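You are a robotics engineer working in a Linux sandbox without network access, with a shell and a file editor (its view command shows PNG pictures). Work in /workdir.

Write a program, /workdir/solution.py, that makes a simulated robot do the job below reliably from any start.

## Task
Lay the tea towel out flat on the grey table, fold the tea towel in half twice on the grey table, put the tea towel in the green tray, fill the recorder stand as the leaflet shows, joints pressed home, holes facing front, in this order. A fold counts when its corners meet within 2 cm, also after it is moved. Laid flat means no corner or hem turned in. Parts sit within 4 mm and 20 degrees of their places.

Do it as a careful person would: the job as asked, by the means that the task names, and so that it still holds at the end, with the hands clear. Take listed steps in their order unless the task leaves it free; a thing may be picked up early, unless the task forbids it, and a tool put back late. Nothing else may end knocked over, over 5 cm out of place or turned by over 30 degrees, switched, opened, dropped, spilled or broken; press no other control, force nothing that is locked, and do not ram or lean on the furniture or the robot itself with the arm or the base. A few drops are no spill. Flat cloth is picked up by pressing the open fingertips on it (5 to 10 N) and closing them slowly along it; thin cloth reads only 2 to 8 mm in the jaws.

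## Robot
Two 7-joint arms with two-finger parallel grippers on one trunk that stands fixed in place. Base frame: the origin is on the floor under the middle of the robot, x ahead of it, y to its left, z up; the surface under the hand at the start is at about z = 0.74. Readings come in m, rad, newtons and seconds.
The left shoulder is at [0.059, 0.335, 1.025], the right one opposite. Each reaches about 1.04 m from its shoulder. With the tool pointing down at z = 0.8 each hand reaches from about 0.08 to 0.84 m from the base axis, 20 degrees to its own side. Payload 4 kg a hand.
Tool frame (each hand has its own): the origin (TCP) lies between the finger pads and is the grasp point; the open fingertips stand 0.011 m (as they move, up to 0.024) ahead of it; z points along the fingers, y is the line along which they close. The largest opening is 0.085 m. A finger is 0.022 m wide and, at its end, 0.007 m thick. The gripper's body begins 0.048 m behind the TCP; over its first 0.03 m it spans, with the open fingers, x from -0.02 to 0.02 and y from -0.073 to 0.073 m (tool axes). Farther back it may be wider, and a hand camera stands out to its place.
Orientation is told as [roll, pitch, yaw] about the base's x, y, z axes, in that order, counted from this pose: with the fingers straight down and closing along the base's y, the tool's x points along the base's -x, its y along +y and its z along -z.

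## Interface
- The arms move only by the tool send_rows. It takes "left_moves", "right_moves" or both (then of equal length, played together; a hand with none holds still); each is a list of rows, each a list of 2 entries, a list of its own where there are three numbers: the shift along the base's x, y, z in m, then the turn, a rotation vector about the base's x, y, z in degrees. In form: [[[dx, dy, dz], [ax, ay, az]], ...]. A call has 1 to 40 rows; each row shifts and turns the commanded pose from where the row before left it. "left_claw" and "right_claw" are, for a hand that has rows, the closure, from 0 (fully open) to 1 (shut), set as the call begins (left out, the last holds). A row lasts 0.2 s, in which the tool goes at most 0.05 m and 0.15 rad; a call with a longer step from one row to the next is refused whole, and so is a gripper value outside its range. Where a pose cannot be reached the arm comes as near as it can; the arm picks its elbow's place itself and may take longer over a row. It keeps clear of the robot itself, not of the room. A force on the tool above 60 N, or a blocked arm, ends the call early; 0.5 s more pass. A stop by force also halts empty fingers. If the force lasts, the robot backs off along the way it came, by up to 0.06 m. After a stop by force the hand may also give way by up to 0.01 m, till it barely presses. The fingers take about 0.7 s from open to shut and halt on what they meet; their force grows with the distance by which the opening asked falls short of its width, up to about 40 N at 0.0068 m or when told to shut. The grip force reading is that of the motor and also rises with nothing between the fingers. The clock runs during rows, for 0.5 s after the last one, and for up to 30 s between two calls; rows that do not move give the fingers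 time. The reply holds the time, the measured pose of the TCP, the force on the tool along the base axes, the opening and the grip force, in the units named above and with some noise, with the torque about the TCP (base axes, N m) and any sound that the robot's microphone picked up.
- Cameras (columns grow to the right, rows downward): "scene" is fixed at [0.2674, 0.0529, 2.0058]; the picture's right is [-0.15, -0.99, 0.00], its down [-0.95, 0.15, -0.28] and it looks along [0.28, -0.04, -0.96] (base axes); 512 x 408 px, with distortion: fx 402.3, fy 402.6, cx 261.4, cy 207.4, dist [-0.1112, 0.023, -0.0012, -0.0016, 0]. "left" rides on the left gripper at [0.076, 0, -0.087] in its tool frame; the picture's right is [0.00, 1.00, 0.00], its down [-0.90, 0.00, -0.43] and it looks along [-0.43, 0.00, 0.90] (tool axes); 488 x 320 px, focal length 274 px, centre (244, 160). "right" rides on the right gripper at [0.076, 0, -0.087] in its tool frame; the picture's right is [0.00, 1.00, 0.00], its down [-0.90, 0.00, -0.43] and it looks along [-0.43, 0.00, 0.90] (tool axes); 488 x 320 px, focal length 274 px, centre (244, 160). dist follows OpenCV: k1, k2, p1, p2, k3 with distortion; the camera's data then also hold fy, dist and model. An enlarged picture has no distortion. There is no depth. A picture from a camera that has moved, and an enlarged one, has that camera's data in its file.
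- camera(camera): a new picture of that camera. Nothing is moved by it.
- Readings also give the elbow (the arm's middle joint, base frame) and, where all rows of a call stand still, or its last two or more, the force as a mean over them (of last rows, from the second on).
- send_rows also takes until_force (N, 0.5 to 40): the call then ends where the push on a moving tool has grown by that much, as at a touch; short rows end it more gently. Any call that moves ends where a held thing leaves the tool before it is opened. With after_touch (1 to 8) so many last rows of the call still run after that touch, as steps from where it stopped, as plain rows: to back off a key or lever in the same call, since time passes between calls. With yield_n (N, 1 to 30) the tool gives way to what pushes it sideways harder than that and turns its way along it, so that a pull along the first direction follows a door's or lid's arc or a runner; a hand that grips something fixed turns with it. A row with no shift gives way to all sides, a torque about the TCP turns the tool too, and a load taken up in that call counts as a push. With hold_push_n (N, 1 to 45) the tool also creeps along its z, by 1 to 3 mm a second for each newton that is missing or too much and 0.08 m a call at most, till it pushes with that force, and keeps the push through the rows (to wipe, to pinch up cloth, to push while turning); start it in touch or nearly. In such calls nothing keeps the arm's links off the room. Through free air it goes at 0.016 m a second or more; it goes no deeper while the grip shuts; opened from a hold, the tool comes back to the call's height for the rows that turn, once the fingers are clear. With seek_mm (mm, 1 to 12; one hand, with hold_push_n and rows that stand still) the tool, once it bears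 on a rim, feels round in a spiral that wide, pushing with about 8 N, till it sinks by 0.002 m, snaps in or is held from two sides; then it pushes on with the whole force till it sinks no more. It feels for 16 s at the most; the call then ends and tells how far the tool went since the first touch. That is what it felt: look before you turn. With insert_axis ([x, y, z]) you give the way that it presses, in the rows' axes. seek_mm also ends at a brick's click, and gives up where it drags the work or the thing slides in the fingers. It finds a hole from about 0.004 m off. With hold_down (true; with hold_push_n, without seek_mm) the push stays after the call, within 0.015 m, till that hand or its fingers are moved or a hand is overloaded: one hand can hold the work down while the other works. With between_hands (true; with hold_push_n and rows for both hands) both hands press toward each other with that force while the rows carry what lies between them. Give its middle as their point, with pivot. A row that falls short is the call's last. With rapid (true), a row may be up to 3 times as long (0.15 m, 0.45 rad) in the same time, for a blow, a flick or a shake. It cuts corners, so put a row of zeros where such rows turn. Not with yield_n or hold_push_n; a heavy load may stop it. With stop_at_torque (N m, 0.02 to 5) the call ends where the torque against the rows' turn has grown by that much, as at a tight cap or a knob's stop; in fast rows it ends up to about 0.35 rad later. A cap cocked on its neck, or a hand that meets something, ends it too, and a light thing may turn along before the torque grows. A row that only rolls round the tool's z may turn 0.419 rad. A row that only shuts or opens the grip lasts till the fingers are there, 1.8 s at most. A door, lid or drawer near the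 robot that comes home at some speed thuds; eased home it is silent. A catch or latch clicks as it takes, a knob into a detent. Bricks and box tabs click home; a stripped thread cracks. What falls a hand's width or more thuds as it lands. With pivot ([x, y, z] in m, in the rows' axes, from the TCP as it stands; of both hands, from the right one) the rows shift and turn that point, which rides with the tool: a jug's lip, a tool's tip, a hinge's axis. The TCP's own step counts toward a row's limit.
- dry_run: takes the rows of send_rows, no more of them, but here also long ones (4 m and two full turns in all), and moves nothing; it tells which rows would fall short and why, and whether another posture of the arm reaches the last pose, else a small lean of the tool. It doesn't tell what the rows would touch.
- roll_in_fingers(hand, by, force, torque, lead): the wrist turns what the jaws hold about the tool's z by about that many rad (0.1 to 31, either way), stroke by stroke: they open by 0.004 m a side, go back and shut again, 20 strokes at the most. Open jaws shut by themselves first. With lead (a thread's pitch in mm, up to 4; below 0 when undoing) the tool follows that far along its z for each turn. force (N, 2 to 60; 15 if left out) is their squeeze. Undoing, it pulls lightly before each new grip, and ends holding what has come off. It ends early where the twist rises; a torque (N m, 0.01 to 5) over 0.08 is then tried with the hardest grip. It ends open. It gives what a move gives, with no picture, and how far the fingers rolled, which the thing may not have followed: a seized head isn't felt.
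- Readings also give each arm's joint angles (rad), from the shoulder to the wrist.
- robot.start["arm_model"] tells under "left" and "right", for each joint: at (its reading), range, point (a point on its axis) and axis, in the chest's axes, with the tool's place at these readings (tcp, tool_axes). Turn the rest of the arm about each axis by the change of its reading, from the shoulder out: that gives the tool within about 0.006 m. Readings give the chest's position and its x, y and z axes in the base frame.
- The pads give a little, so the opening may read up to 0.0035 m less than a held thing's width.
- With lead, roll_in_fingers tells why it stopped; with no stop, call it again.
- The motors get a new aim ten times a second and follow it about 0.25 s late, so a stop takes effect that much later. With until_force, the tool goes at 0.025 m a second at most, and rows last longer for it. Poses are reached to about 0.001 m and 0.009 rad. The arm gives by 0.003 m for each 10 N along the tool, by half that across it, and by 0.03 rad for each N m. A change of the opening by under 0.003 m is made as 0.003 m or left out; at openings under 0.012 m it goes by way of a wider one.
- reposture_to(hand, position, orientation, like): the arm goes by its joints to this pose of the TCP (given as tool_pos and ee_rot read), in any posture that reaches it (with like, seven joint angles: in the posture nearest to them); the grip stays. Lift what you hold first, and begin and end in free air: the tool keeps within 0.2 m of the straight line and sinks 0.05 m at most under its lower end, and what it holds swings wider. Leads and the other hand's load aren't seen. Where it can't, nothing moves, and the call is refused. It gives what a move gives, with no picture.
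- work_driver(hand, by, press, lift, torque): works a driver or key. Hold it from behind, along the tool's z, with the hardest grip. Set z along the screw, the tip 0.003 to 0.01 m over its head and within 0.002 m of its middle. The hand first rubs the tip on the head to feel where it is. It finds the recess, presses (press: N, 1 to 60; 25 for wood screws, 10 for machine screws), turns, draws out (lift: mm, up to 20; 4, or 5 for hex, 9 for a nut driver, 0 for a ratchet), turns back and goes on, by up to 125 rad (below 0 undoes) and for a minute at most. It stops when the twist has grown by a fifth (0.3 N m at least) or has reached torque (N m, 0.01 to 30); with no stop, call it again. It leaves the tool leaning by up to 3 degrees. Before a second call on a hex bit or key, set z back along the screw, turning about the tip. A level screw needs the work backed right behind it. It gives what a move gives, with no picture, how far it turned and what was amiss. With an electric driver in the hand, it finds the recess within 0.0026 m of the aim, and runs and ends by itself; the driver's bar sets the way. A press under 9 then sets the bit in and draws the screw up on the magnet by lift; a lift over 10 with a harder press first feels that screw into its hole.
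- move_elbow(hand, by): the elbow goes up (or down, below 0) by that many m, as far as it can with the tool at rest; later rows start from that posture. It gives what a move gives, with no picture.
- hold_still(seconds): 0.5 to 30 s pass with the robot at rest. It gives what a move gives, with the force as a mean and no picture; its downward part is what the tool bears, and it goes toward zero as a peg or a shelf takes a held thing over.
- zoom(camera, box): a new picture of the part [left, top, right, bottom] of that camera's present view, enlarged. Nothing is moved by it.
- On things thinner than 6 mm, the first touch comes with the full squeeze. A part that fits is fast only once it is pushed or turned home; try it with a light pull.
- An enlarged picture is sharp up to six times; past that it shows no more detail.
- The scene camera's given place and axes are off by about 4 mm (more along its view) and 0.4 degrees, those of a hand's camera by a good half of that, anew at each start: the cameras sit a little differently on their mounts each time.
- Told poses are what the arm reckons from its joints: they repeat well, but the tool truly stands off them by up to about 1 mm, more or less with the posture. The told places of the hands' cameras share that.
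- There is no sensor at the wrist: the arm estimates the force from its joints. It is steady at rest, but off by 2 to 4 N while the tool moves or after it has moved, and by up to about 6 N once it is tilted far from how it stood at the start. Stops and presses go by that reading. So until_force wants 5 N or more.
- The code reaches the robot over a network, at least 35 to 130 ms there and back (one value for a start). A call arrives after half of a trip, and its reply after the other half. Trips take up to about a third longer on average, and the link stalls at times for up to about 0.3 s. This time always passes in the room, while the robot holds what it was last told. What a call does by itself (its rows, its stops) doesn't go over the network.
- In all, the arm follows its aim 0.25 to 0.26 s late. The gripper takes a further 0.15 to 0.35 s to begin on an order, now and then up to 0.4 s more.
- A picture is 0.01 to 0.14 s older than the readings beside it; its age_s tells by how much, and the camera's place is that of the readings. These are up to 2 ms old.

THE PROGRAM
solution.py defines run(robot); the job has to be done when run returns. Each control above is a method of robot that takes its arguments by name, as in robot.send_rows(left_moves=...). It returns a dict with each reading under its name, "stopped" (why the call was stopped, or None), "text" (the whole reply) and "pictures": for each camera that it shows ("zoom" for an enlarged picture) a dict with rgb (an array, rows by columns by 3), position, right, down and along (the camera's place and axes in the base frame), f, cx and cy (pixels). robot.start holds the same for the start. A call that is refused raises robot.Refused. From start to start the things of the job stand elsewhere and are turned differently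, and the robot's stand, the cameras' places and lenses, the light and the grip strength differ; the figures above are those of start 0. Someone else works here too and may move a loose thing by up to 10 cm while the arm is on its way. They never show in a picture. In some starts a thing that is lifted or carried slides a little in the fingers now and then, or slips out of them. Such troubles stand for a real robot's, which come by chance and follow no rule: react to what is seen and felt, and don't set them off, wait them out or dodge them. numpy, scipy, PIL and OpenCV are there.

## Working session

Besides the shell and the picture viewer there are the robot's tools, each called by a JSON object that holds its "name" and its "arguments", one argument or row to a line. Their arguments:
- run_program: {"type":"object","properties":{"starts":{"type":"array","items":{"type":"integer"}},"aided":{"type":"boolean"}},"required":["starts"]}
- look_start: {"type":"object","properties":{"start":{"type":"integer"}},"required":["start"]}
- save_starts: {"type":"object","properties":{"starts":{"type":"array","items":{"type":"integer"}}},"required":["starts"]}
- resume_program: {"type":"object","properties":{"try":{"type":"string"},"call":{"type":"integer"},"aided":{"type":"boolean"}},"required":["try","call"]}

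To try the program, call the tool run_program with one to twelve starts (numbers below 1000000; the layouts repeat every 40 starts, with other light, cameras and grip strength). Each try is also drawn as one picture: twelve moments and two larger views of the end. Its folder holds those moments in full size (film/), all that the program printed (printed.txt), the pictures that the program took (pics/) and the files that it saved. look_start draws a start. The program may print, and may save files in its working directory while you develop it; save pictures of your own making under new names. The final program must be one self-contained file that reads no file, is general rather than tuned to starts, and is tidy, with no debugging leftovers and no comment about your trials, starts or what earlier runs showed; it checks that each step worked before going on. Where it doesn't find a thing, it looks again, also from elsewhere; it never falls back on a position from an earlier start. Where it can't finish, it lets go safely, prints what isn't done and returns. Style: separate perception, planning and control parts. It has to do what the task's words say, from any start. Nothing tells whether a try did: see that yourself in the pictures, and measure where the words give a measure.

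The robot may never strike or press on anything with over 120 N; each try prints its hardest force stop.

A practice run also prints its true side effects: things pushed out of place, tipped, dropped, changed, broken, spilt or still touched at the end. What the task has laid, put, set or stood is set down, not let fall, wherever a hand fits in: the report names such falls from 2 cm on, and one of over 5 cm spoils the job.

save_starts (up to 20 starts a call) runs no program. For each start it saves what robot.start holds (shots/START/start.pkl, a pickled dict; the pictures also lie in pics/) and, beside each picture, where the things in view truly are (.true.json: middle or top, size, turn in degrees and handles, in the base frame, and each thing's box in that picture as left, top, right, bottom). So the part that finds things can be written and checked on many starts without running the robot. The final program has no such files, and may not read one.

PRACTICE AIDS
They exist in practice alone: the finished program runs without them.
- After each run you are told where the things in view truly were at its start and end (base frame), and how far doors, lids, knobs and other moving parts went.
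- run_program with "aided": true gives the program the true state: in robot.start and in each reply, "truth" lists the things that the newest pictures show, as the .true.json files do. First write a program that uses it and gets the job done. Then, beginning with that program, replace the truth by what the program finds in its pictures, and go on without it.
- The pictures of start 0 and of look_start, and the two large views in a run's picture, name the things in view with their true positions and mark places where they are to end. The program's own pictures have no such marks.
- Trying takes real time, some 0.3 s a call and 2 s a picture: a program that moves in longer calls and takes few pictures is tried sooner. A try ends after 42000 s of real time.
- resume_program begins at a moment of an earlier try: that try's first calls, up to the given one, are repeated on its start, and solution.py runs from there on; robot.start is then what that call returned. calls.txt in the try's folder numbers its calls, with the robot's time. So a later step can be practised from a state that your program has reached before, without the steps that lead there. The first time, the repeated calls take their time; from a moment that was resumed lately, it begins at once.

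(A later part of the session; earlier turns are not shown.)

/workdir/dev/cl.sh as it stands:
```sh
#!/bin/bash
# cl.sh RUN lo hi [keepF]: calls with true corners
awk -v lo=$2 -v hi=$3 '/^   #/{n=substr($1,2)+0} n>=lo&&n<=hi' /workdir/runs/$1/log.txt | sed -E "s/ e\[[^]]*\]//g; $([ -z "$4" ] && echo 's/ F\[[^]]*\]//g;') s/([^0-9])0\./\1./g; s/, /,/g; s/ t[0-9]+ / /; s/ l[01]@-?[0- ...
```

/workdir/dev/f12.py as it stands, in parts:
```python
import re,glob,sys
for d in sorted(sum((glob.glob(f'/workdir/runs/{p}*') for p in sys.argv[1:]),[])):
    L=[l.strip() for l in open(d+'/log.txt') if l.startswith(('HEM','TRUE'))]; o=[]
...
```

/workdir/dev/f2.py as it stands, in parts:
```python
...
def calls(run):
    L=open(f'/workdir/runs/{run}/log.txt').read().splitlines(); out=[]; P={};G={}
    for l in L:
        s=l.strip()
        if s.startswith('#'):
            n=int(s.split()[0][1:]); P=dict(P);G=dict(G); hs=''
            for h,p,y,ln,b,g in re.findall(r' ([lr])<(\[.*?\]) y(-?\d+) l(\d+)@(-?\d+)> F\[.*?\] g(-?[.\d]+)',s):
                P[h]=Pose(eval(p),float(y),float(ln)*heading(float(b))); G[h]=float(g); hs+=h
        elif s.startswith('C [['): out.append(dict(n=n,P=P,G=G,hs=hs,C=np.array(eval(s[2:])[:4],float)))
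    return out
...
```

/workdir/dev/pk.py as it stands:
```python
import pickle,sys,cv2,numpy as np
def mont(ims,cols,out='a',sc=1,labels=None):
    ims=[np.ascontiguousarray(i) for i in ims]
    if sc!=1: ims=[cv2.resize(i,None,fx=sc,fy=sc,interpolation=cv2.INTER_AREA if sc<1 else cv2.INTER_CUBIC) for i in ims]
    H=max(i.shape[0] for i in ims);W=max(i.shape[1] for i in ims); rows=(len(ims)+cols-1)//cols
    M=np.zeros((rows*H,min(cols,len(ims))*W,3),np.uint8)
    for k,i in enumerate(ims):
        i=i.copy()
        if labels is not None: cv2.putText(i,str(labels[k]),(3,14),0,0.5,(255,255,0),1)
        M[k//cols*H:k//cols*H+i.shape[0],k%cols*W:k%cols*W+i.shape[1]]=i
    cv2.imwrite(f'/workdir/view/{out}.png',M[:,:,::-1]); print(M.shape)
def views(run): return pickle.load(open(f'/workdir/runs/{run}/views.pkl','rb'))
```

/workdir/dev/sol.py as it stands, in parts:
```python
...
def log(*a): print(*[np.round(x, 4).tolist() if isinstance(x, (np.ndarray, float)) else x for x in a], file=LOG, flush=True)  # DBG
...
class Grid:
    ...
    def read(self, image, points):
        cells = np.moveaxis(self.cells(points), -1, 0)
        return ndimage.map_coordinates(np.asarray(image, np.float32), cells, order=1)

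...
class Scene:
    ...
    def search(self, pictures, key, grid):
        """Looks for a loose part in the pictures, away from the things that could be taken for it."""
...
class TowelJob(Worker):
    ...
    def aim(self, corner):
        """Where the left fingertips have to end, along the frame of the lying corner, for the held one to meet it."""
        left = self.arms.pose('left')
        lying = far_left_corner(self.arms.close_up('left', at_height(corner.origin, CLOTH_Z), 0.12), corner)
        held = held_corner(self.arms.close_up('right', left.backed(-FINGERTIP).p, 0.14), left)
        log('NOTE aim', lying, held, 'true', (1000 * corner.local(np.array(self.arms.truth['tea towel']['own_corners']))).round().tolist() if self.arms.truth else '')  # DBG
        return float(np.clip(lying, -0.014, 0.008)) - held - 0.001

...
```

```bash
cd /workdir && cat src/65_grasps.py; sed -n 1,75p src/40_parts.py
```

```text
GRIP_HEIGHT = {'rod': 0.195, 'foot': 0.052, 'middle': 0.137, 'head': 0.098}
LYING_GRIP_HEIGHTS = {'rod': [0.192, 0.14, 0.09, 0.04], 'foot': [0.047, 0.03, 0.016], 'middle': [0.11, 0.08, 0.05], 'head': [0.065, 0.088, 0.04]}
FIT_DEPTH = {'rod': 0.024, 'foot': 0.034, 'middle': 0.016, 'head': 0.016}
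TIP_AHEAD = 0.024
MOST_LEAN = 52
LEAST_ROOM, AMPLE_ROOM = 0.002, 0.014


@dataclass(eq=False)
class Transfer:
    """The hand's poses for taking a part and for setting it on its target."""
    take: Pose
    put: Pose
    opening: float
    target: Part
    room: float
    seats: bool = False


def carried(part, start, end):
    """Where a held part is once the hand has gone from one pose to another."""
    return part.moved(end.p - start.p, end.axes @ start.axes.T, start.p)


def bringing(pose, part, target, near_yaw=180.0):
    """The pose in which a hand that holds the part in `pose` has it on the target."""
    if part.front is None or target.front is None:
        turn = Rotation.align_vectors([target.axis], [part.axis])[0].as_matrix()
    else:
        turn = target.axes @ part.axes.T
    return Pose.of(target.base + turn @ (pose.p - part.base), turn @ pose.axes, near_yaw)


def loaded_balls(pose, part):
    """The hand's balls with those of the part that it holds."""
    heights = np.linspace(0.005, part.length - 0.005, 14)
    return np.vstack([hand_balls(0.03), np.column_stack([pose.local(part.at(heights)), part.radius(heights)])])


def grasp_poses(part):
    """Poses whose jaws close across the part."""
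    if part.upright:
        heights, yaws, leans = [GRIP_HEIGHT[part.kind]], range(0, 360, 10), (0, -6, 6, -12, 12, -20, 20, -30, 30, -42, 42)
    else:
        part = replace(part, front=None)
        heights, yaws, leans = LYING_GRIP_HEIGHTS[part.kind], (-10, 0, 10, 170, 180, 190), range(-120, 121, 10)
    for height, yaw, lean in itertools.product(heights, yaws, leans):
        axes = part.axes @ Pose(np.zeros(3), yaw, heading(yaw) * lean).axes
        depth = 0.019
        if not part.upright:
            corner = 0.011 * abs(axes[2, 0]) + (part.radius(height) + 0.015) * abs(axes[2, 1])
            depth = (axis_height(part, height) - 0.0015 - corner) / max(-axes[2, 2], 1e-6)
        if depth > (-0.005 if part.kind == 'rod' and height > 0.18 and yaw % 180 == 0 else 0.001) and axes[2, 2] < -0.5:
            for depth in (depth, 0.003) if not part.upright and lean in (-90, 90) and depth > 0.006 else (depth,):
                yield unwound('right', Pose.of(part.at(height), axes).backed(TIP_AHEAD - min(depth, 0.019)))


def axis_height(part, along):
    """How high the axis of a lying part is above the table."""
    radii = PROFILES[part.kind][1]
    return np.interp(along, (0, 0.176), radii[[0, -1]]) if part.kind == 'rod' else radii.max()


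def hover_pose(transfer):
    """Above the target and a little aside, so that the camera sees both it and the part in the hand."""
    put = transfer.put
    return put.shifted(UP * (FIT_DEPTH[transfer.target.kind] + 0.04)).shifted(-0.022 * unit(put.axes[:2, 0]))


def pressing(scene, seat, yaw_now):
    """A pose with the fingertips above a part that stands too high on its seat."""
    for yaw in sorted(range(60, 301, 20), key=lambda yaw: abs(yaw - yaw_now)):
        pose = tip_pose('right', seat.top, yaw, scene.obstacles((seat.kind, seat.colour)), (0, -30, 30))
        if pose:
            return tip_pose('right', seat.top + (FIT_DEPTH[seat.kind] + 0.012) * UP, yaw, ways=(0, -30, 30))
    raise Trouble('there is no room to press it home')


def jaw_opening(part):
    return 2 * PROFILES[part.kind][1].max() + (0.014 if part.upright else 0.008)


def things_about(scene, part):
    """The two walls, and then what is near the part."""
    things = scene.obstacles(but=(part.kind, part.colour))
    return things[:2] + [thing for thing in things[2:] if thing.distance(np.array([part.base, part.top])).min() < 0.25]


def room_at(poses, balls, things):
    """The hand's clearance in the poses, as far as more of it matters; below zero if they are out of reach."""
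    if length(poses[0].lean) > MOST_LEAN or not (in_reach('right', poses[0]) and in_reach('right', poses[-1])) \
            or clearance(np.array([[*poses[0].backed(WRIST_TO_TCP + 0.04).p, 0.095]]), things[:2]) < 0:
        return -1.0
    balls = np.concatenate([placed(balls, pose) for pose in poses])
    return min(clearance(balls, things), AMPLE_ROOM) if min(balls[:, 2] - balls[:, 3]) > TABLE_Z - 0.006 else -1.0


def plan_putting(scene, part, take, targets):
    """The best way to set a part, held in the pose `take`, on one of the targets; None if there is none."""
    options, balls = [], hand_balls(jaw_opening(part))
    for target in targets:
        first, things = bringing(take, part, target), things_about(scene, target)
        for spin in range(0, 360, 20) if target.upright and (part.front is None or target.front is None) else (0,):
            turn = turned(UP, spin)
            put = unwound('right', Pose.of(target.base + turn @ (first.p - target.base), turn @ first.axes))
            transfer = Transfer(take, put, jaw_opening(part), target, 0.0)
            transfer.room = room_at([put.shifted(-0.005 * UP), put.shifted(0.02 * UP), hover_pose(transfer)], balls, things)
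            if transfer.room > LEAST_ROOM:
                options.append(transfer)
    return max(options, key=lambda option: option.room - 0.00001 * option.put.turn_to(take), default=None)


def clear_grasps(scene, part):
    """The poses in which the part can be taken, each after its clearance."""
    balls, things = hand_balls(jaw_opening(part)), things_about(scene, part)
    takes = [(room_at([take.shifted(UP * rise) for rise in (0, 0.025, 0.05, 0.075)], balls, things), take)
             for take in grasp_poses(part)]
    return [(room, take) for room, take in takes if room > LEAST_ROOM and clearance(placed(balls, take), [part]) > LEAST_ROOM]


def plan_transfer(scene, part, takes, targets, yaw_now):
    """The roomiest and most upright way to bring the part onto one of the targets; None if there is none."""
    def cost(take, put):
        looks_away = part.upright and put.axes[2, 0] < -0.25
        return 0.0002 * max(length(take.lean), length(put.lean)) + 0.00001 * abs(take.yaw - yaw_now) + 0.003 * looks_away

    best_mark, best = -np.inf, None
    for room, take in sorted(takes, key=lambda option: cost(option[1], option[1]) - option[0]):
        if room - cost(take, take) <= best_mark + 0.001:
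            break
        transfer = plan_putting(scene, part, take, targets)
        if transfer and min(room, transfer.room) - cost(take, transfer.put) > best_mark:
            best = replace(transfer, room=min(room, transfer.room))
            best_mark = best.room - cost(take, best.put)
    return best


def free_spots(scene, part, lying=False):
    """The part stood or laid on open places of the table, where it can be taken anew."""
    places = Grid(scene.table, TABLE_SIZE - 0.16, 0.03).points.reshape(-1, 2)
    places = places[np.abs(np.linalg.norm(places - SHOULDER['right'][:2], axis=1) - 0.53) < 0.13]
    room = np.array([thing.distance(at_height(places, TABLE_Z + 0.01)) for thing in scene.obstacles((part.kind, part.colour))])
    room = np.minimum(room[:2].min(0) - 0.13, room[2:].min(0))
    order = np.argsort(0.2 * np.linalg.norm(places - SHOULDER['right'][:2], axis=1) - np.minimum(room, 0.13))
    spots = [places[i] for i in order[:12:3] if room[i] > 0.04]
    if not lying:
        return [Part(part.kind, part.colour, at_height(place, TABLE_Z)) for place in spots]
    axes = [at_height(heading(angle), 0.0) for angle in range(15, 360, 30)]
    return [Part(part.kind, part.colour, at_height(place, TABLE_Z + PROFILES[part.kind][1].max()) - axis * part.length / 2, axis)
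            for place in spots[:2] for axis in axes]


def plan_next_move(scene, part, yaw_now, to_seat=True):
    """The transfer onto the part's seat; else one that stands it up; else one that lays it where it is easier to take."""
    takes, rod = clear_grasps(scene, part), part.kind == 'rod'
    seat = [scene.seat(part.kind, part.colour)] if to_seat else []
    if rod or (part.upright and part.front is not None):
        transfer = plan_transfer(scene, part, takes, seat, yaw_now)
        if transfer:
            return replace(transfer, seats=True)
    goals = seat if rod else free_spots(scene, part)
    transfer = plan_transfer(scene, part, takes, goals, yaw_now)
    if part.upright or not takes or (transfer and transfer.room > 0.6 * max(room for room, _ in takes)):
        return transfer
    for spot in free_spots(scene, part, lying=True):
        laying = plan_transfer(scene, part, takes, [spot], yaw_now)
        if laying and laying.room > 0.6 * max(room for room, _ in takes):
            onward = plan_transfer(scene, spot, clear_grasps(scene, spot), goals[:2], yaw_now)
            if onward and onward.room > 0.008:
                return laying
    return transfer

# Height and radius in mm along each kind of turned part, from its lower end.
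PROFILES = {
    'rod': [(0, 2.6), (170, 2.6), (176, 6.4), (210, 6.4)],
    'foot': [(0, 15.5), (4, 15.3), (14, 11.7), (27, 10.3), (37, 12.3), (45, 14), (54, 13.5), (62, 14.3)],
    'middle': [(0, 8), (15.9, 8), (16, 10.2), (156, 11.7), (156.1, 9), (171, 9)],
    'head': [(0, 15), (5, 15.6), (15, 15.4), (24, 12.5), (85, 13.3), (93, 15), (99, 15.8), (108, 13.5), (122, 7.5)],
    'disc': [(0, 22), (0.5, 22)],
    'peg': [(0, 5), (28, 5)],
}
PROFILES = {kind: np.array(profile).T / 1000 for kind, profile in PROFILES.items()}
HOLE_HEIGHTS = {'foot': [0.047], 'middle': [0.029, 0.048, 0.067, 0.09, 0.11, 0.131], 'head': [0.079]}
HOLE_WIDTH = {'foot': 0.005, 'middle': 0.005, 'head': 0.01}
SEEN = 0.3


@dataclass(eq=False)
class Part:
    """A turned part; `front` is the way its holes face, where that is known."""
    kind: str
    colour: str
    base: np.ndarray
    axis: np.ndarray = field(default_factory=UP.copy)
    front: np.ndarray = None

    @property
    def length(self):
        return PROFILES[self.kind][0, -1]

    @property
    def upright(self):
        return self.axis[2] > 0.97

    @property
    def middle(self):
        return self.at(self.length / 2)

    @property
    def top(self):
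        return self.at(self.length)

    @property
    def axes(self):
        """Columns: the front (or else some direction across the axis), the side, the axis."""
        front = self.front if self.front is not None else np.array([-1.0, 0, 0]) if abs(self.axis[2]) > 0.7 else UP
        side = unit(np.cross(self.axis, front))
        return np.column_stack([np.cross(side, self.axis), side, self.axis])

    def at(self, height):
        return self.base + np.asarray(height)[..., None] * self.axis

    def radius(self, height):
        return np.interp(height, *PROFILES[self.kind])

    def moved(self, shift, turn=np.eye(3), about=None):
        about = self.middle if about is None else about
        return replace(self, base=about + turn @ (self.base - about) + shift, axis=turn @ self.axis,
                       front=None if self.front is None else turn @ self.front)

    def distance(self, points):
        height = (points - self.base) @ self.axis
        across = np.linalg.norm(points - self.at(height), axis=1)
        return outside(across - self.radius(height), np.abs(height - self.length / 2) - self.length / 2)

    def outline(self, camera):
        """Points on the part's outline as seen from the camera's place, and the outward direction at each."""
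        height = (camera - self.base) @ self.axis
        toward = camera - self.at(height)
        near, side = unit(toward), unit(np.cross(self.axis, toward))
        heights = np.linspace(0.003, self.length - 0.003, 12 if self.length > 0.01 else 0)
        radii = self.radius(heights)[:, None]
        grazing = np.minimum(radii / length(toward), 0.95)
        normals = [grazing * near + way * np.sqrt(1 - grazing ** 2) * side for way in (1, -1)]
        points = [self.at(heights) + radii * normal for normal in normals]
        arc = np.radians(np.linspace(-65, 65, 6))[:, None]
```

```bash
cd /workdir; dev/cl.sh 096_start41 108 149 | cut -c1-200; grep "NOTE ledge" runs/096_start41/log.txt; cat dev/m.py | head -30
```

```text
 #108 l<[.5168,.1804,1.1503] y180 l26@0> g.0853  C [[433,354,1],[400,62,3],[790,23,1],[819,307,3],.751]
 #110 l<[.5188,.1814,1.1711] y180 l26@0> g.0853  C [[433,354,1],[400,62,3],[790,23,1],[819,307,3],.751]
 #112 l<[.6245,.3061,.8459] y263> g.0436  C [[433,354,1],[400,62,3],[790,23,1],[819,307,3],.751]
 #113 r<[.5957,.0528,.8476] y264> g.0444  C [[433,354,1],[400,62,3],[790,23,1],[819,307,3],.751]
 #114 l<[.6245,.3063,.7663] y263> g.0436 r<[.5941,.0513,.7657] y263> g.0444  C [[433,354,1],[400,62,3],[790,23,1],[819,307,3],.751]
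 #115 l<[.6255,.3065,.7635] y263> g.0444 r<[.5958,.0526,.763] y263> g.0448 16.0  C [[433,354,1],[400,62,3],[790,23,1],[819,307,3],.751]
 #116 l<[.6263,.3061,.7649] y264> g.0312 r<[.5969,.0533,.7645] y263> g.032 16  C [[439,355,1],[408,61,3],[787,21,1],[819,308,4],.753]
 #117 l<[.6269,.3061,.7656] y264> g.0216 r<[.5965,.0537,.7652] y263> g.0224 16  C [[445,356,1],[412,62,3],[782,20,1],[814,311,4],.756]
 #118 l<[.6269,.3063,.7659] y264> g.0116 r<[.5964,.054,.7655] y263> g.0108 16  C [[450,354,1],[418,60,3],[775,19,1],[810,310,4],.758]
 #119 l<[.6247,.3064,.766] y264> g.0116 r<[.5953,.0529,.7656] y263> g.0108  C [[450,353,1],[418,60,3],[774,19,1],[808,310,4],.758]
 #120 l<[.6244,.3059,.7658] y264> g.0027 r<[.5954,.0528,.7654] y263> g.0024  C [[450,353,1],[419,59,3],[771,18,1],[806,309,4],.757]
 #123 l<[.6242,.306,.7835] y264> g.0027 r<[.5933,.051,.7813] y263> g.0024  C [[450,352,1],[417,60,3],[769,19,1],[804,308,4],.775]
 #124 l<[.3658,.2754,.9683] y272> g.0027 r<[.3774,.0241,.9678] y273> g.0024  C [[343,302,23],[368,11,24],[374,10,22],[366,297,22],.96]
 #125 l<[.3663,.2755,.9681] y272> g.0027 r<[.3774,.0244,.9676] y273> g.0024  C [[356,303,22],[378,12,24],[384,11,22],[378,298,23],.96]
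 #126 l<[.6082,.2853,.7913] y273> g.0027 r<[.6192,.0339,.7925] y273> g.0024  C [[434,305,2],[451,10,6],[452,5,5],[435,300,1],.784]
 #127 l<[.6082,.2853,.7913] y273> g.0396  C [[434,305,2],[451,10,6],[452,5,5],[435,300,1],.784]
 #128 l<[.6075,.2849,.8521] y273> g.0396  C [[434,305,2],[450,10,6],[452,5,5],[435,300,1],.784]
 #129 r<[.6256,.0341,.7724] y273> g.0024  C [[434,305,2],[452,10,6],[453,5,5],[435,300,1],.764]
 #130 l<[.536,.2685,.8295] y273> g.0656  C [[434,305,2],[452,10,6],[453,5,5],[435,300,1],.764]
 #131 l<[.5349,.2692,.7614] y272> g.0656  C [[434,305,2],[452,10,6],[453,5,5],[435,300,1],.764]
 #132 l<[.5358,.2683,.7595] y272> g.066 8  C [[434,305,2],[452,10,6],[453,5,5],[435,300,1],.764]
 #133 l<[.6227,.147,.7596] y183> g.066 r<[.3874,.0581,.7718] y182> g.0024  C [[657,250,2],[368,229,-13],[366,226,-23],[652,249,1],.763]
 #134 l<[.6216,.1468,.8164] y183> g.0656  C [[657,250,2],[368,229,-13],[367,225,-23],[652,249,1],.763]
 #135 l<[.5172,.1934,1.0478] y270 l10@89> g.0853  C [[657,250,2],[368,229,-13],[367,225,-23],[652,249,1],.763]
 #137 l<[.6179,.148,.83] y182> g.0664  C [[657,250,2],[368,229,-14],[367,225,-23],[652,249,1],.763]
 #138 l<[.6166,.1483,.7616] y183> g.0664  C [[657,250,2],[368,229,-13],[367,225,-23],[652,249,1],.763]
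 #139 l<[.6179,.1479,.7592] y183> g.0668 8  C [[657,250,2],[368,229,-13],[366,226,-22],[652,249,1],.763]
 #140 l<[.6229,.1499,.7591] y183> g.0668 r<[.3936,.0619,.7716] y182> g.0024  C [[662,252,2],[371,232,-9],[369,229,-19],[657,250,1],.763]
 #141 l<[.6215,.1518,.8135] y183> g.0664  C [[661,253,2],[371,232,-10],[369,229,-19],[656,251,1],.763]
 #142 l<[.5186,.1967,1.0491] y270 l10@89> g.0853  C [[661,253,2],[371,232,-10],[369,229,-19],[656,251,1],.763]
 #144 l<[.368,.2366,.8258] y182 l45@-87> g.0724  C [[661,253,2],[371,232,-10],[369,229,-19],[656,251,1],.763]
 #145 l<[.3717,.2053,.7486] y182 l45@-88> g.0724  C [[661,253,2],[371,232,-9],[369,227,-19],[656,251,1],.763]
 #147 l<[.3832,.2013,.7858] y182 l45@-87> g.0724  C [[661,253,2],[392,210,36],[386,211,29],[656,251,1],.776]
 #149 l<[.3828,.2109,.782] y183 l45@-87> g.0545  C [[661,253,2],[385,211,36],[382,211,27],[656,251,1],.776]
NOTE ledge [[268, 4], [-28, -3], [-32, -195], [264, -192]] CALLS 136
NOTE ledge [[274, 6], [-22, -1], [-29, -193], [267, -189]] CALLS 143
NOTE ledge [[179, -14], [-19, -6], [-25, -145], [173, -140]] CALLS 189
NOTE ledge [[174, -11], [-23, -5], [-28, -143], [170, -136]] CALLS 196
import sys; sys.path.insert(0,'/workdir/dev')
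from pk import *
ims=[];labs=[]
for a in sys.argv[3:]:
    r,c=a.split(':'); V=views(r)
    for k in c.split(','):
        v=next(v for v in V if v['call']==int(k)); ims.append(cv2.resize(v['rgb'],(488,320),interpolation=cv2.INTER_AREA)); labs.append(r.split('start')[1]+'#'+k)
mont(ims,int(sys.argv[1]),sc=float(sys.argv[2]),labels=labs)
```

```bash
cd /workdir && python dev/m.py 4 0.8 096_start41:143,146,148,154,156,157,159,169 && python - <<'E'
import sys; sys.path.insert(0,'dev')
from pk import *
print([v['call'] for v in views('096_start41') if 165<v['call']<260])
E
```

```text
(512, 1560, 3)
[169, 176, 184, 189, 196, 199, 201, 207, 215, 223, 228, 236, 242, 245, 253, 257, 259]
```

View /workdir/view/a.png

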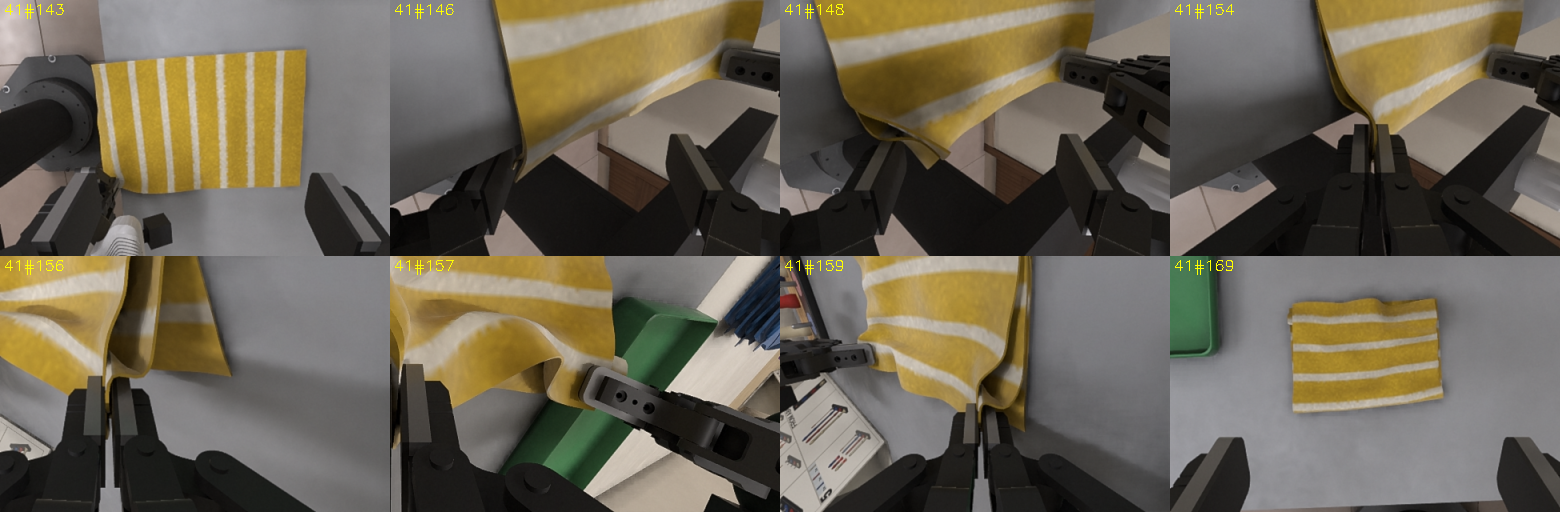

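```bash
cd /workdir && python dev/m.py 4 0.8 096_start41:196,199,201,207,228,236,242,245 && dev/cl.sh 096_start41 229 256 | cut -c1-170; dev/cl.sh 096_start44 222 240 | cut -c1-170
```

```text
(512, 1560, 3)
 #229 l<[.6431,.1857,.7858] y183 l33@-87> g.0044 r<[.6542,.0794,.7861] y92 l8@-0> g.0016  C [[636,183,41],[650,176,30],[645,192,53],[638,182,37],.793]
 #230 l<[.641,.1914,.7811] y183 l33@-87> g.0244 r<[.646,.0806,.7863] y92 l8@2> g.0248  C [[633,196,31],[647,185,20],[637,203,38],[635,195,26],.79]
 #231 l<[.6391,.236,.8481] y183 l33@-87> g.0244 r<[.6345,.0803,.8647] y92 l8@2> g.0248  C [[630,206,6],[642,195,8],[634,208,20],[631,201,5],.79]
 #232 l<[.4552,.1313,1.2101] y180 l55@0> g.0853  C [[630,206,6],[642,195,8],[634,208,20],[631,201,5],.79]
 #235 l<[.4554,.1317,1.1478] y180 l55@-0> g.0853  C [[630,206,6],[642,195,8],[634,208,20],[631,201,5],.79]
 #237 l<[.4551,.3306,1.1476] y180 l55@-0> g.0853  C [[630,206,6],[642,195,8],[634,208,20],[631,201,5],.79]
 #238 r<[.42,-.3709,1.0994] y180> g.0248  C [[630,206,6],[642,195,8],[634,208,20],[631,201,5],.79]
 #241 l<[.6614,.1314,1.111] y180 l25@-0> g.0853  C [[630,206,6],[642,195,8],[634,208,20],[631,201,5],.79]
 #243 l<[.6614,.1313,1.1113] y180 l25@-0> g.04 r<[.4205,-.3703,1.0993] y180> g.0396  C [[630,206,6],[642,195,8],[634,208,20],[631,201,5],.79]
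 #244 l<[.6891,.1318,1.1081] y180 l26@1> g.0853  C [[630,206,6],[642,195,8],[634,208,20],[631,201,5],.79]
 #246 l<[.7211,.2434,.8283] y183> g.03  C [[630,206,6],[642,195,8],[634,208,20],[631,201,5],.79]
 #247 l<[.7203,.2438,.7758] y183> g.03 10  C [[630,206,6],[642,195,8],[634,208,20],[631,201,5],.79]
 #248 l<[.7204,.2439,.776] y183> g.0027  C [[630,206,6],[642,196,8],[634,209,20],[631,202,5],.79]
 #249 l<[.6576,.4306,.7776] y179> g.0027  C [[565,400,7],[576,389,9],[569,402,22],[565,395,6],.79]
 #250 l<[.6583,.4297,.7774] y179> g.02  C [[566,399,6],[577,388,8],[569,402,21],[566,395,5],.79]
 #251 l<[.658,.43,.8376] y179> g.02  C [[566,399,6],[577,388,8],[569,402,21],[566,395,5],.79]
 #252 l<[.6246,.3195,1.1093] y180 l26@0> g.0853  C [[566,399,6],[577,388,8],[569,402,21],[566,395,5],.79]
 #254 l<[.4508,.4,1.1298] y270> g.0853  C [[566,399,6],[577,388,8],[569,402,21],[566,395,5],.79]
 #255 r<[.4509,-.4005,1.1302] y90> g.0396  C [[566,399,6],[577,388,8],[569,402,21],[566,395,5],.79]
 #256 r<[.553,-.3304,1.0489] y325 l4@-38> g.0853 
 #222 l<[.5494,.2856,.7813] y181 l33@-89> g.0248 r<[.5503,.1691,.7857] y90 l4@2> g.0248  C [[533,289,30],[534,288,32],[532,286,35],[535,287,27],.775]
 #223 l<[.5485,.3287,.8491] y181 l33@-89> g.0248 r<[.5448,.1689,.8655] y90 l4@2> g.0248  C [[528,294,6],[530,295,8],[528,293,9],[528,291,5],.762]
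 #224 l<[.601,.2201,1.3085] y180 l25@-1> g.0853  C [[528,294,6],[530,295,8],[528,293,9],[528,291,5],.762]
 #226 l<[.6014,.4186,1.3086] y180 l25@-1> g.0853  C [[528,294,6],[530,295,8],[528,293,9],[528,291,5],.762]
 #227 r<[.4191,-.3705,1.0996] y180> g.0248  C [[528,294,6],[530,295,8],[528,293,9],[528,291,5],.762]
 #228 l<[.5661,.2204,1.111] y180 l25@0> g.0853  C [[528,294,6],[530,295,8],[528,293,9],[528,291,5],.762]
 #230 l<[.5663,.2204,1.1112] y180 l25@0> g.0395 r<[.4194,-.3701,1.0996] y180> g.04  C [[528,294,6],[530,295,8],[528,293,9],[528,291,5],.762]
 #231 l<[.6017,.219,1.1088] y180 l25@0> g.0853  C [[528,294,6],[530,295,8],[528,293,9],[528,291,5],.762]
 #233 l<[.6316,.3302,.827] y181> g.03  C [[528,294,6],[530,295,8],[528,293,9],[528,291,5],.762]
 #234 l<[.6306,.3304,.7764] y181> g.03 10  C [[528,294,6],[530,295,8],[528,293,9],[528,291,5],.762]
 #235 l<[.6306,.3304,.7764] y180> g.0032  C [[528,295,6],[530,295,8],[528,293,9],[528,291,5],.762]
 #236 l<[.4648,.543,.7779] y183> g.0027  C [[364,503,7],[366,504,9],[364,502,10],[365,500,6],.762]
 #237 l<[.465,.5429,.7779] y183> g.02  C [[364,503,6],[366,504,8],[365,502,9],[365,500,5],.762]
 #238 l<[.4657,.542,.8384] y183> g.02  C [[364,503,6],[366,504,8],[365,502,9],[365,500,5],.762]
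 #239 l<[.4395,.4335,1.109] y180 l25@0> g.0853  C [[364,503,6],[366,504,8],[365,502,9],[365,500,5],.762]
```

View /workdir/view/a.png

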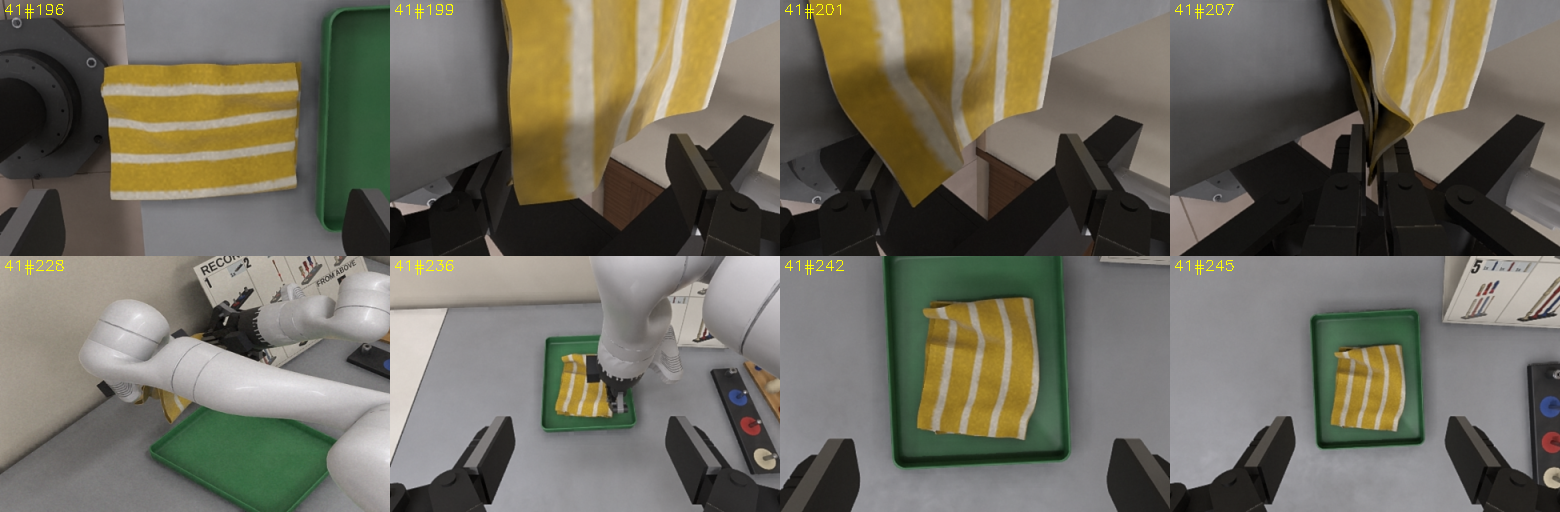

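```bash
cd /workdir && cat dev/pk.py | head -40; ls runs/096_start41/film; python - <<'E'
import sys; sys.path.insert(0,'dev')
from pk import *
ims=[]
V={v['call']:v for v in views('096_start41')}
ims.append(cv2.resize(V[242]['rgb'][30:130,160:312],(488,320),interpolation=cv2.INTER_CUBIC))
ims.append(cv2.resize(V[196]['rgb'][50:150,260:412],(488,320),interpolation=cv2.INTER_CUBIC))
ims.append(cv2.resize(V[160]['rgb'],(488,320)))
V={v['call']:v for v in views('096_start47')}
print([c for c in V if 150<c<230 or 660<c<716])
for c in [c for c in V if 190<c<226][:5]: ims.append(cv2.resize(V[c]['rgb'],(488,320)))
mont(ims,4,sc=.8)
E
```

```text
import pickle,sys,cv2,numpy as np
def mont(ims,cols,out='a',sc=1,labels=None):
    ims=[np.ascontiguousarray(i) for i in ims]
    if sc!=1: ims=[cv2.resize(i,None,fx=sc,fy=sc,interpolation=cv2.INTER_AREA if sc<1 else cv2.INTER_CUBIC) for i in ims]
    H=max(i.shape[0] for i in ims);W=max(i.shape[1] for i in ims); rows=(len(ims)+cols-1)//cols
    M=np.zeros((rows*H,min(cols,len(ims))*W,3),np.uint8)
    for k,i in enumerate(ims):
        i=i.copy()
        if labels is not None: cv2.putText(i,str(labels[k]),(3,14),0,0.5,(255,255,0),1)
        M[k//cols*H:k//cols*H+i.shape[0],k%cols*W:k%cols*W+i.shape[1]]=i
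    cv2.imwrite(f'/workdir/view/{out}.png',M[:,:,::-1]); print(M.shape)
def views(run): return pickle.load(open(f'/workdir/runs/{run}/views.pkl','rb'))
00_0s.png
01_45s.png
02_102s.png
03_136s.png
04_195s.png
05_303s.png
06_424s.png
07_647s.png
08_767s.png
09_903s.png
10_1114s.png
11_1293s.png
[151, 158, 166, 171, 178, 181, 183, 189, 197, 204, 216, 224, 226, 228, 667, 672, 675, 677, 683, 691, 696, 705, 713]
(512, 1560, 3)
```

View /workdir/view/a.png

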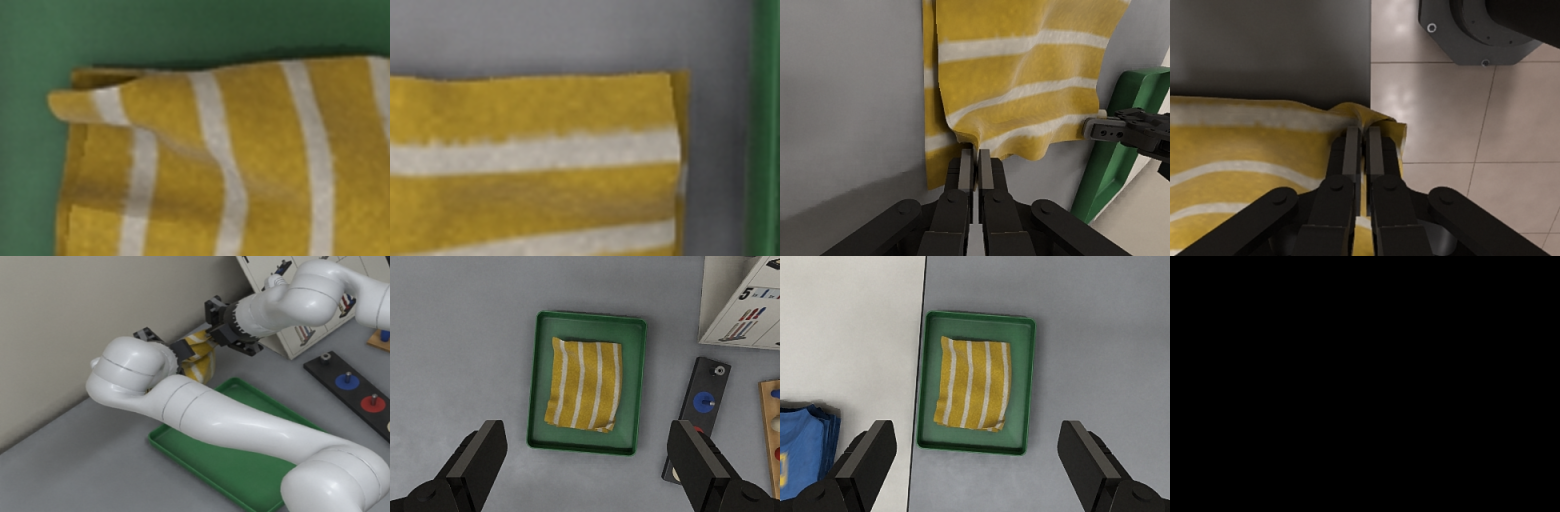

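```bash
cd /workdir && grep -l "leant on\|was blocked" runs/0[789]*/log.txt | while read f; do echo $f $(grep -m2 "leant on\|was blocked" $f | sed -E 's/ F\[[^]]*\]//g; s/, /,/g' | cut -c1-220); done | cut -c1-330; for f in runs/09[1-6]*/log.txt; do echo -n "$(echo $f | cut -d/ -f2):$(grep '^      C \[' $f | tail -1 | grep -o '[0-9.]*\]$') "; done
```

```text
runs/073_start17/log.txt #67 t142 l<[0.7171,0.1118,0.7738] y130 l4@-112> g0.0024 e[0.44,0.24,1.17] r<[0.7006,-0.0329,0.7839] y218 l1@45> g0.002 e[0.42,-0.16,1.17] the arm was blocked (hand on the other arm); the TROUBLE stopped in row 1 (right hand): the arm was blocked (hand on the other arm); the commanded pose is now the meas
runs/094_start112/log.txt #288 t622 l<[0.8257,0.1645,0.7653] y265 l15@-24> g0.0 e[0.45,0.22,1.14] 4 the arm was blocked; the commanded pose is now th
runs/095_start157/log.txt #527 t1103 r<[0.504,-0.2469,0.8319] y255 l50@75> g0.0264 e[0.33,-0.46,1.32] the right upper arm leant on something,up to 14 N #534 t1112 r<[0.4977,-0.2628,0.8187] y255 l50@75> g0.0492 e[0.33,-0.46,1.32] the right upper arm leant on something,up to 25 N
runs/096_start41/log.txt #576 t1276 r<[0.5204,-0.0446,0.8743] y315 l50@135> g0.0268 e[0.44,-0.36,1.2] the right forearm leant on something,up to 15 N #577 t1277 r<[0.522,-0.0334,0.8668] y316 l48@133> g0.0268 e[0.44,-0.36,1.2] the arm was blocked (forearm on something outside the right forearm leant on something,up to 51 N
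runs/096_start47/log.txt #208 t464 l<[0.5078,0.0214,1.2727] y180 l50@-1> g0.0853 e[0.08,0.27,1.44] the arm was blocked (arm near the other arm); the TROUBLE stopped in row 20 (left hand): the arm was blocked (arm near the other arm); the commanded pose is now the measured one
091_start49:0.766] 091_start65:0.777] 092_start49:0.754] 093_start40:0.785] 093_start45:0.777] 093_start46:0.757] 093_start48:0.762] 093_start52:0.765] 093_start65:0.763] 094_start102:0.769] 094_start110:0.795] 094_start112:0.773] 094_start114:0.768] 094_start117:0.768] 094_start80:0.765] 094_start82:0.769] 094_start85:0.768] 094_start88:0.779] 094_start91:0.765] 094_start93:0.766] 094_start97:0.772] 095_start120:0.776] 095_start122:0.771] 095_start123:0.763] 095_start125:0.776] 095_start128:0.766] 095_start133:0.784] 095_start137:0.782] 095_start140:0.775] 095_start150:0.77] 095_start152:0.764] 095_start154:0.793] 095_start157:0.76] 096_start41:0.79] 096_start44:0.762] 096_start47:0.764] 
```

```bash
cd /workdir && cat dev/ed.py; cat > dev/f13.py <<'E'
"""fold-2 outcome: f13.py PREFIX...  (offsets of c1,c2,c3 from c0 along the left side / across / up)"""
import sys,glob,re,numpy as np
for d in sorted(sum((glob.glob(f'/workdir/runs/{p}*') for p in sys.argv[1:]),[])):
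    L=open(d+'/log.txt').read().splitlines()
    Cs=[(i,np.array(eval(l.strip()[2:])[:4],float),L[i-1]) for i,l in enumerate(L) if l.startswith('      C [')]
    for i,l in enumerate(L):
        if not l.startswith('NOTE aim'): continue
        a=l.split(); k=next(n for n,c in enumerate(Cs) if c[0]>i)
        if k+3>=len(Cs): continue
        yaw=float(re.search(r' y(-?\d+)',Cs[k][2]).group(1))+4
        R=np.array([[np.cos(np.radians(yaw)),np.sin(np.radians(yaw)),0],[-np.sin(np.radians(yaw)),np.cos(np.radians(yaw)),0],[0,0,1]])
        C=Cs[k+3][1]; o=((C-C[0])@R.T).round().astype(int)
        f=max(n for n,c in enumerate(Cs) if c[0]<i and re.search(r'l<[^>]*> F\[[^]]*\] g0.0(39|40)',c[2]) and ' r<' not in c[2])
        H=Cs[f+2][1]; u=H[0]-H[1]; u[2]=0; u/=np.linalg.norm(u); v=np.array([-u[1],u[0],0])
        sk=[x for x in L[:i] if x.startswith('TRUE') and float(x.split()[2])>.9][-1]; s=eval(sk[sk.index('['):])
        print(d.split('/')[-1],'lying',a[2],'held',a[3],'after',o[1:].tolist(),'| fold1 c2-c1',[round((H[2]-H[1])@w) for w in (u,v)],'c3-c0',[round((H[3]-H[0])@w) for w in (u,v)],s)
E
python dev/f13.py 096
```

```text
def sub(f,a,b,n=1):
    import glob
    f=glob.glob('/workdir/src/'+f+'*')[0]; t=open(f).read(); assert t.count(a)>=1 and (n==0 or t.count(a)==n),(f,t.count(a),a[:60]); open(f,'w').write(t.replace(a,b))
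def between(f,a,b,new):
    import glob
    f=glob.glob('/workdir/src/'+f+'*')[0]; t=open(f).read(); i=t.index(a); j=t.index(b,i+1) if b else len(t); open(f,'w').write(t[:i]+new+t[j:])
096_start41 lying -0.0035 held 0.0088 after [[-11, -6, 2], [4, -6, 5], [-5, -2, -1]] | fold1 c2-c1 [-5, -1] c3-c0 [-5, -1] [388, 391, 293, 285, 486, 485]
096_start44 lying -0.0085 held 0.0101 after [[-2, -3, 2], [1, -5, 3], [-2, -1, -1]] | fold1 c2-c1 [-5, 0] c3-c0 [-2, -1] [396, 390, 295, 296, 493, 490]
096_start47 lying -0.0025 held 0.0088 after [[-11, -7, 2], [4, -7, 6], [-6, -1, -1]] | fold1 c2-c1 [-5, 1] c3-c0 [-6, -1] [395, 389, 294, 293, 492, 487]
096_start47 lying -0.0065 held 0.0127 after [[-3, 2, 2], [7, -3, 7], [2, 2, -1]] | fold1 c2-c1 [-12, 3] c3-c0 [1, 1] [390, 392, 279, 291, 487, 481]
```

```bash
cd /workdir && cat > dev/f14.py <<'E'
"""fold-1 offset and its growth in the half scoop"""
import sys,glob,re,numpy as np
rows=[]
for d in sorted(sum((glob.glob(f'/workdir/runs/{p}*') for p in sys.argv[1:]),[])):
    L=open(d+'/log.txt').read().splitlines()
    Cs=[(i,np.array(eval(l.strip()[2:])[:4],float),L[i-1]) for i,l in enumerate(L) if l.startswith('      C [')]
    for i,l in enumerate(L):
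        if l.strip()!='FLAT': continue
        try:
            f=next(n for n,c in enumerate(Cs) if c[0]>i and re.search(r'l<[^>]*> F\[[^]]*\] g0.0(39|40)',c[2]) and ' r<' not in c[2] and ' r<' in Cs[n-1][2] and 'g0.002' in Cs[n-1][2])
            k=next(n for n,c in enumerate(Cs) if n>f and re.search(r'l<[^>]*y3[3-9]\d[^>]*> F\[[^]]*\] g0.01[4-7]',c[2]))
        except StopIteration: continue
        H=Cs[f+2][1]; u=H[0]-H[1]; u[2]=0
        if u[1]<0: continue
        u/=np.linalg.norm(u); v=np.array([-u[1],u[0],0])
        yaw=float(re.search(r' y(-?\d+)',Cs[k][2]).group(1))+4
        R=np.array([[np.cos(np.radians(yaw)),np.sin(np.radians(yaw)),0],[-np.sin(np.radians(yaw)),np.cos(np.radians(yaw)),0],[0,0,1]])
        C=Cs[k+2][1]; o=((C-C[0])@R.T).round().astype(int)
        G=Cs[f-2][1]
        sk=[x for x in L[:Cs[f][0]] if x.startswith('TRUE') and float(x.split()[2])>.9][-1]; s=eval(sk[sk.index('['):])
        r=[s[4]-s[5],s[2]-s[3],round((G[2]-G[1])@u),round((G[3]-G[0])@u),round((H[2]-H[1])@u),round((H[3]-H[0])@u),round((H[2]-H[1])@v),round((H[3]-H[0])@v),o[2,0]-o[1,0],o[2,0]-o[1,0]+round((H[2]-H[1])@u),(o[1,0]+o[2,0]-o[3,0])/2,(o[1,1]+o[2,1]-o[3,1])/2]
        rows.append(r); print(d.split('/')[-1].ljust(13),*['%4d'%x for x in r],o[1:].tolist())
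print(' '*13,'skew dW  hang21 30 lay21 30  v21  v30 after dlt midx midy')
print('med'.ljust(13),*['%4.1f'%x for x in np.median(rows,0)]); print('sd'.ljust(13),*['%4.1f'%x for x in np.std(rows,0)])
E
python dev/f14.py 091 092 093 094 095 096
```

```text
095_start122     9    1   -7   -7   -6   -1    2    1    9    3   10   -1 [[5, 1, 4], [14, -3, 3], [-2, 1, -1]]
095_start123     7   -2   -8   -4   -6   -3    2    0    1   -5  -12   -4 [[-14, -6, 4], [-13, -3, 6], [-2, 0, -1]]
095_start125     8    5   -7   -8   -4   -5    1   -2   -1   -5    0   -2 [[-1, -3, 2], [-2, -3, 4], [-4, -2, -1]]
095_start128    -2    3   -3    3   -2    1    1   -1   -2   -4    5    0 [[7, 0, 0], [5, -1, 2], [1, 0, -2]]
095_start152     7    0   -2   -2   -6   -3    3    0    3   -3    2   -3 [[-1, -4, 2], [2, -2, 4], [-3, 0, -1]]
095_start154    -1    7    2    1   -1    3    0   -1    3    2    3   -6 [[3, -6, 2], [6, -9, 4], [2, -2, -1]]
095_start157     6    4   -7   -8  -10   -7   -4    1    0  -10    1   -2 [[-2, 0, 3], [-2, -5, 5], [-7, 0, 0]]
096_start41      1    8   -1   -6   -5   -5   -1   -1   15   10   -1   -5 [[-11, -6, 2], [4, -6, 5], [-5, -2, -1]]
096_start44      3   -1   -5   -4   -5   -2    0   -1    3   -2    0   -3 [[-2, -3, 2], [1, -5, 3], [-2, -1, -1]]
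096_start47      5    1   -8   -6   -5   -6    1   -1   15   10    0   -6 [[-11, -7, 2], [4, -7, 6], [-6, -1, -1]]
096_start47      6  -12  -20    0  -12    1    3    1   10   -2    1   -1 [[-3, 2, 2], [7, -3, 7], [2, 2, -1]]
              skew dW  hang21 30 lay21 30  v21  v30 after dlt midx midy
med            6.0  1.0 -7.0 -4.0 -5.0 -3.0  1.0 -1.0  3.0 -2.0  1.0 -3.0
sd             3.5  5.2  5.4  3.6  3.0  3.1  1.9  1.0  5.9  6.0  5.3  1.9
```

```bash
cd /workdir && python - <<'E'
import glob,re,numpy as np
for d in sorted(glob.glob('runs/09[3-6]*')):
    L=open(d+'/log.txt').read().splitlines(); o=[]
    for i,l in enumerate(L):
        if l.startswith('SEE') and float(l.split()[2])>.109 and L[i+1].startswith('TRUE'):
            s=eval(L[i+1][L[i+1].index('['):]); o.append('%d/%d'%(round(1000*float(l.split()[-1])),s[4]-s[5]))
        if l.strip()=='FLAT': o.append('|')
    if o: print(d[5:],*o[-6:])
E
```

```text
093_start45 13/21 8/17 3/13
093_start46 10/-5 1/7
093_start52 6/11
093_start65 7/7 6/15 3/7
094_start102 4/-8 5/10
094_start110 2/12 4/12 5/7
094_start112 13/40 6/29 8/30 20/6 7/28 6/28
094_start114 9/9 1/1
094_start117 6/26 2/32 1/30 2/16 3/19 5/1
094_start80 9/56 17/58 14/49 17/40 17/42 7/33
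094_start82 3/13
094_start88 4/8
094_start91 8/12 2/3
094_start93 3/18 1/23 1/13
094_start97 13/25 6/11
095_start122 24/4 19/14 6/13 3/9 4/9 |
095_start123 12/17 10/15 | 0/7
095_start125 7/25 8/16 | 1/8
095_start128 4/-3 8/4 | 2/-2
095_start133 36/91 13/38 14/39 6/42 7/42 7/42
095_start150 6/10 | 0/5
095_start152 7/-59 2/-57 11/-58 2/6 1/7 |
095_start154 1/-1 2/-1 |
095_start157 32/77 9/33 10/35 4/30 4/6 |
096_start41 17/-11 4/-2 4/1 |
096_start44 12/15 | 2/3
096_start47 | 1/5 2/6 2/6 1/6 |
```

```bash
cd /workdir && sed -n 1,30p dev/f2.py; cat dev/t19.py | head -30
```

```text
"""f2.py RUN...: fold-2 error budget in the table's axes (mm)"""
import sys,re,pickle,glob; sys.path.insert(0,'/workdir/dev')
from sol import *
def calls(run):
    L=open(f'/workdir/runs/{run}/log.txt').read().splitlines(); out=[]; P={};G={}
    for l in L:
        s=l.strip()
        if s.startswith('#'):
            n=int(s.split()[0][1:]); P=dict(P);G=dict(G); hs=''
            for h,p,y,ln,b,g in re.findall(r' ([lr])<(\[.*?\]) y(-?\d+) l(\d+)@(-?\d+)> F\[.*?\] g(-?[.\d]+)',s):
                P[h]=Pose(eval(p),float(y),float(ln)*heading(float(b))); G[h]=float(g); hs+=h
        elif s.startswith('C [['): out.append(dict(n=n,P=P,G=G,hs=hs,C=np.array(eval(s[2:])[:4],float)))
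    return out
def scene_of(run):
    fr=pickle.load(open(sorted(glob.glob('/workdir/runs/*_'+run.split('_')[1]+'/state.pkl'))[-1],'rb'))[2]; return Scene(*[Frame(*f) for f in fr[:5]])
S=lambda a:str(np.round(a).astype(int).tolist()).replace(' ','')
if __name__=='__main__':
  for run in sorted(sum((glob.glob(f'/workdir/runs/{p}*') for p in sys.argv[1:]),[])):
    run=run.split('/')[-1]; K=calls(run); T=scene_of(run).table; loc=lambda d:np.r_[T.axes@d[:2],d[2:]]
    k=next((i for i,c in enumerate(K) if c['hs']=='lr' and length(c['P']['l'].lean)>38 and c['P']['l'].yaw>330),None)
    if k is None: continue
    a=max(i for i in range(k) if K[i]['G']['l']>.055 and K[i]['P']['l'].p[2]>.8); g=max(i for i in range(k) if K[i]['hs']=='l')
    tip=lambda c:c['P']['l'].backed(-FINGERTIP).p*1000-[0,0,740]
    A,Gr,E,R=K[a],K[g],K[k],K[k+3]
    print(run[9:],'half 3-0',S(loc(A['C'][3]-A['C'][0])[:2]),'2-1',S(loc(A['C'][2]-A['C'][1])),'| held',*[S(loc(Gr['C'][i]-tip(Gr))) for i in (1,2)],'| end',*[S(loc(E['C'][i]-tip(E))) for i in (1,2,0)],'| rel',*[S(loc(R['C'][i]-tip(E))) for i in (1,2,0)])
import sys,re; sys.path.insert(0,'/workdir/dev')
from pk import *
from sol import *
def states(run):
    V=views(run); L=open(f'/workdir/runs/{run}/log.txt').read().splitlines(); 
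    fr=pickle.load(open(sorted(__import__('glob').glob('/workdir/runs/*_'+run.split('_')[1]+'/state.pkl'))[-1],'rb'))[2]; sc=Scene(*[Frame(*f) for f in fr[:5]]); sc.tray=tray_berth(sc.table); lane=towel_lane(sc)
    done=None
    for l in L:
        if l.strip().startswith('#'): n=int(l.split()[0][1:])
        if l.startswith('SEE'): c=n+1
        if l.startswith('HEM') and c!=done:
            done=c; i=next(i for i,v in enumerate(V) if v['call']==c); P,A=(v["mount"] is not None and Picture(v,v["mount"],v["grey"]) for v in V[i:i+2]); T=V[i]['truth'].get('tea towel')
            yield c,sc,lane,Towel([P],Frame(np.array(T['centre'][:2]),lane.angle),A if V[i+1]['call']<=c+2 else None),np.array(T['own_corners'])
if __name__=='__main__':
  for run in sys.argv[1:]:
    for c,sc,lane,tw,C in states(run):
        who=lambda k:'%d@%d s%.2f f%.2f'%(np.linalg.norm(C[:,:2]-k.tip,axis=1).argmin(),1000*np.linalg.norm(C[:,:2]-k.tip,axis=1).min(),k.sharp,k.free)
        print(run[9:],c,' || '.join('%.2f %s, %s c%d a%d'%(m,who(b),who(a),1000*length(a.tip-b.tip),wrap(bearing(b.tip-a.tip)-90-lane.angle)) for m,a,b in sorted(tw.hems(),key=lambda h:-h[0])[:3]).replace('0.','.'))
```

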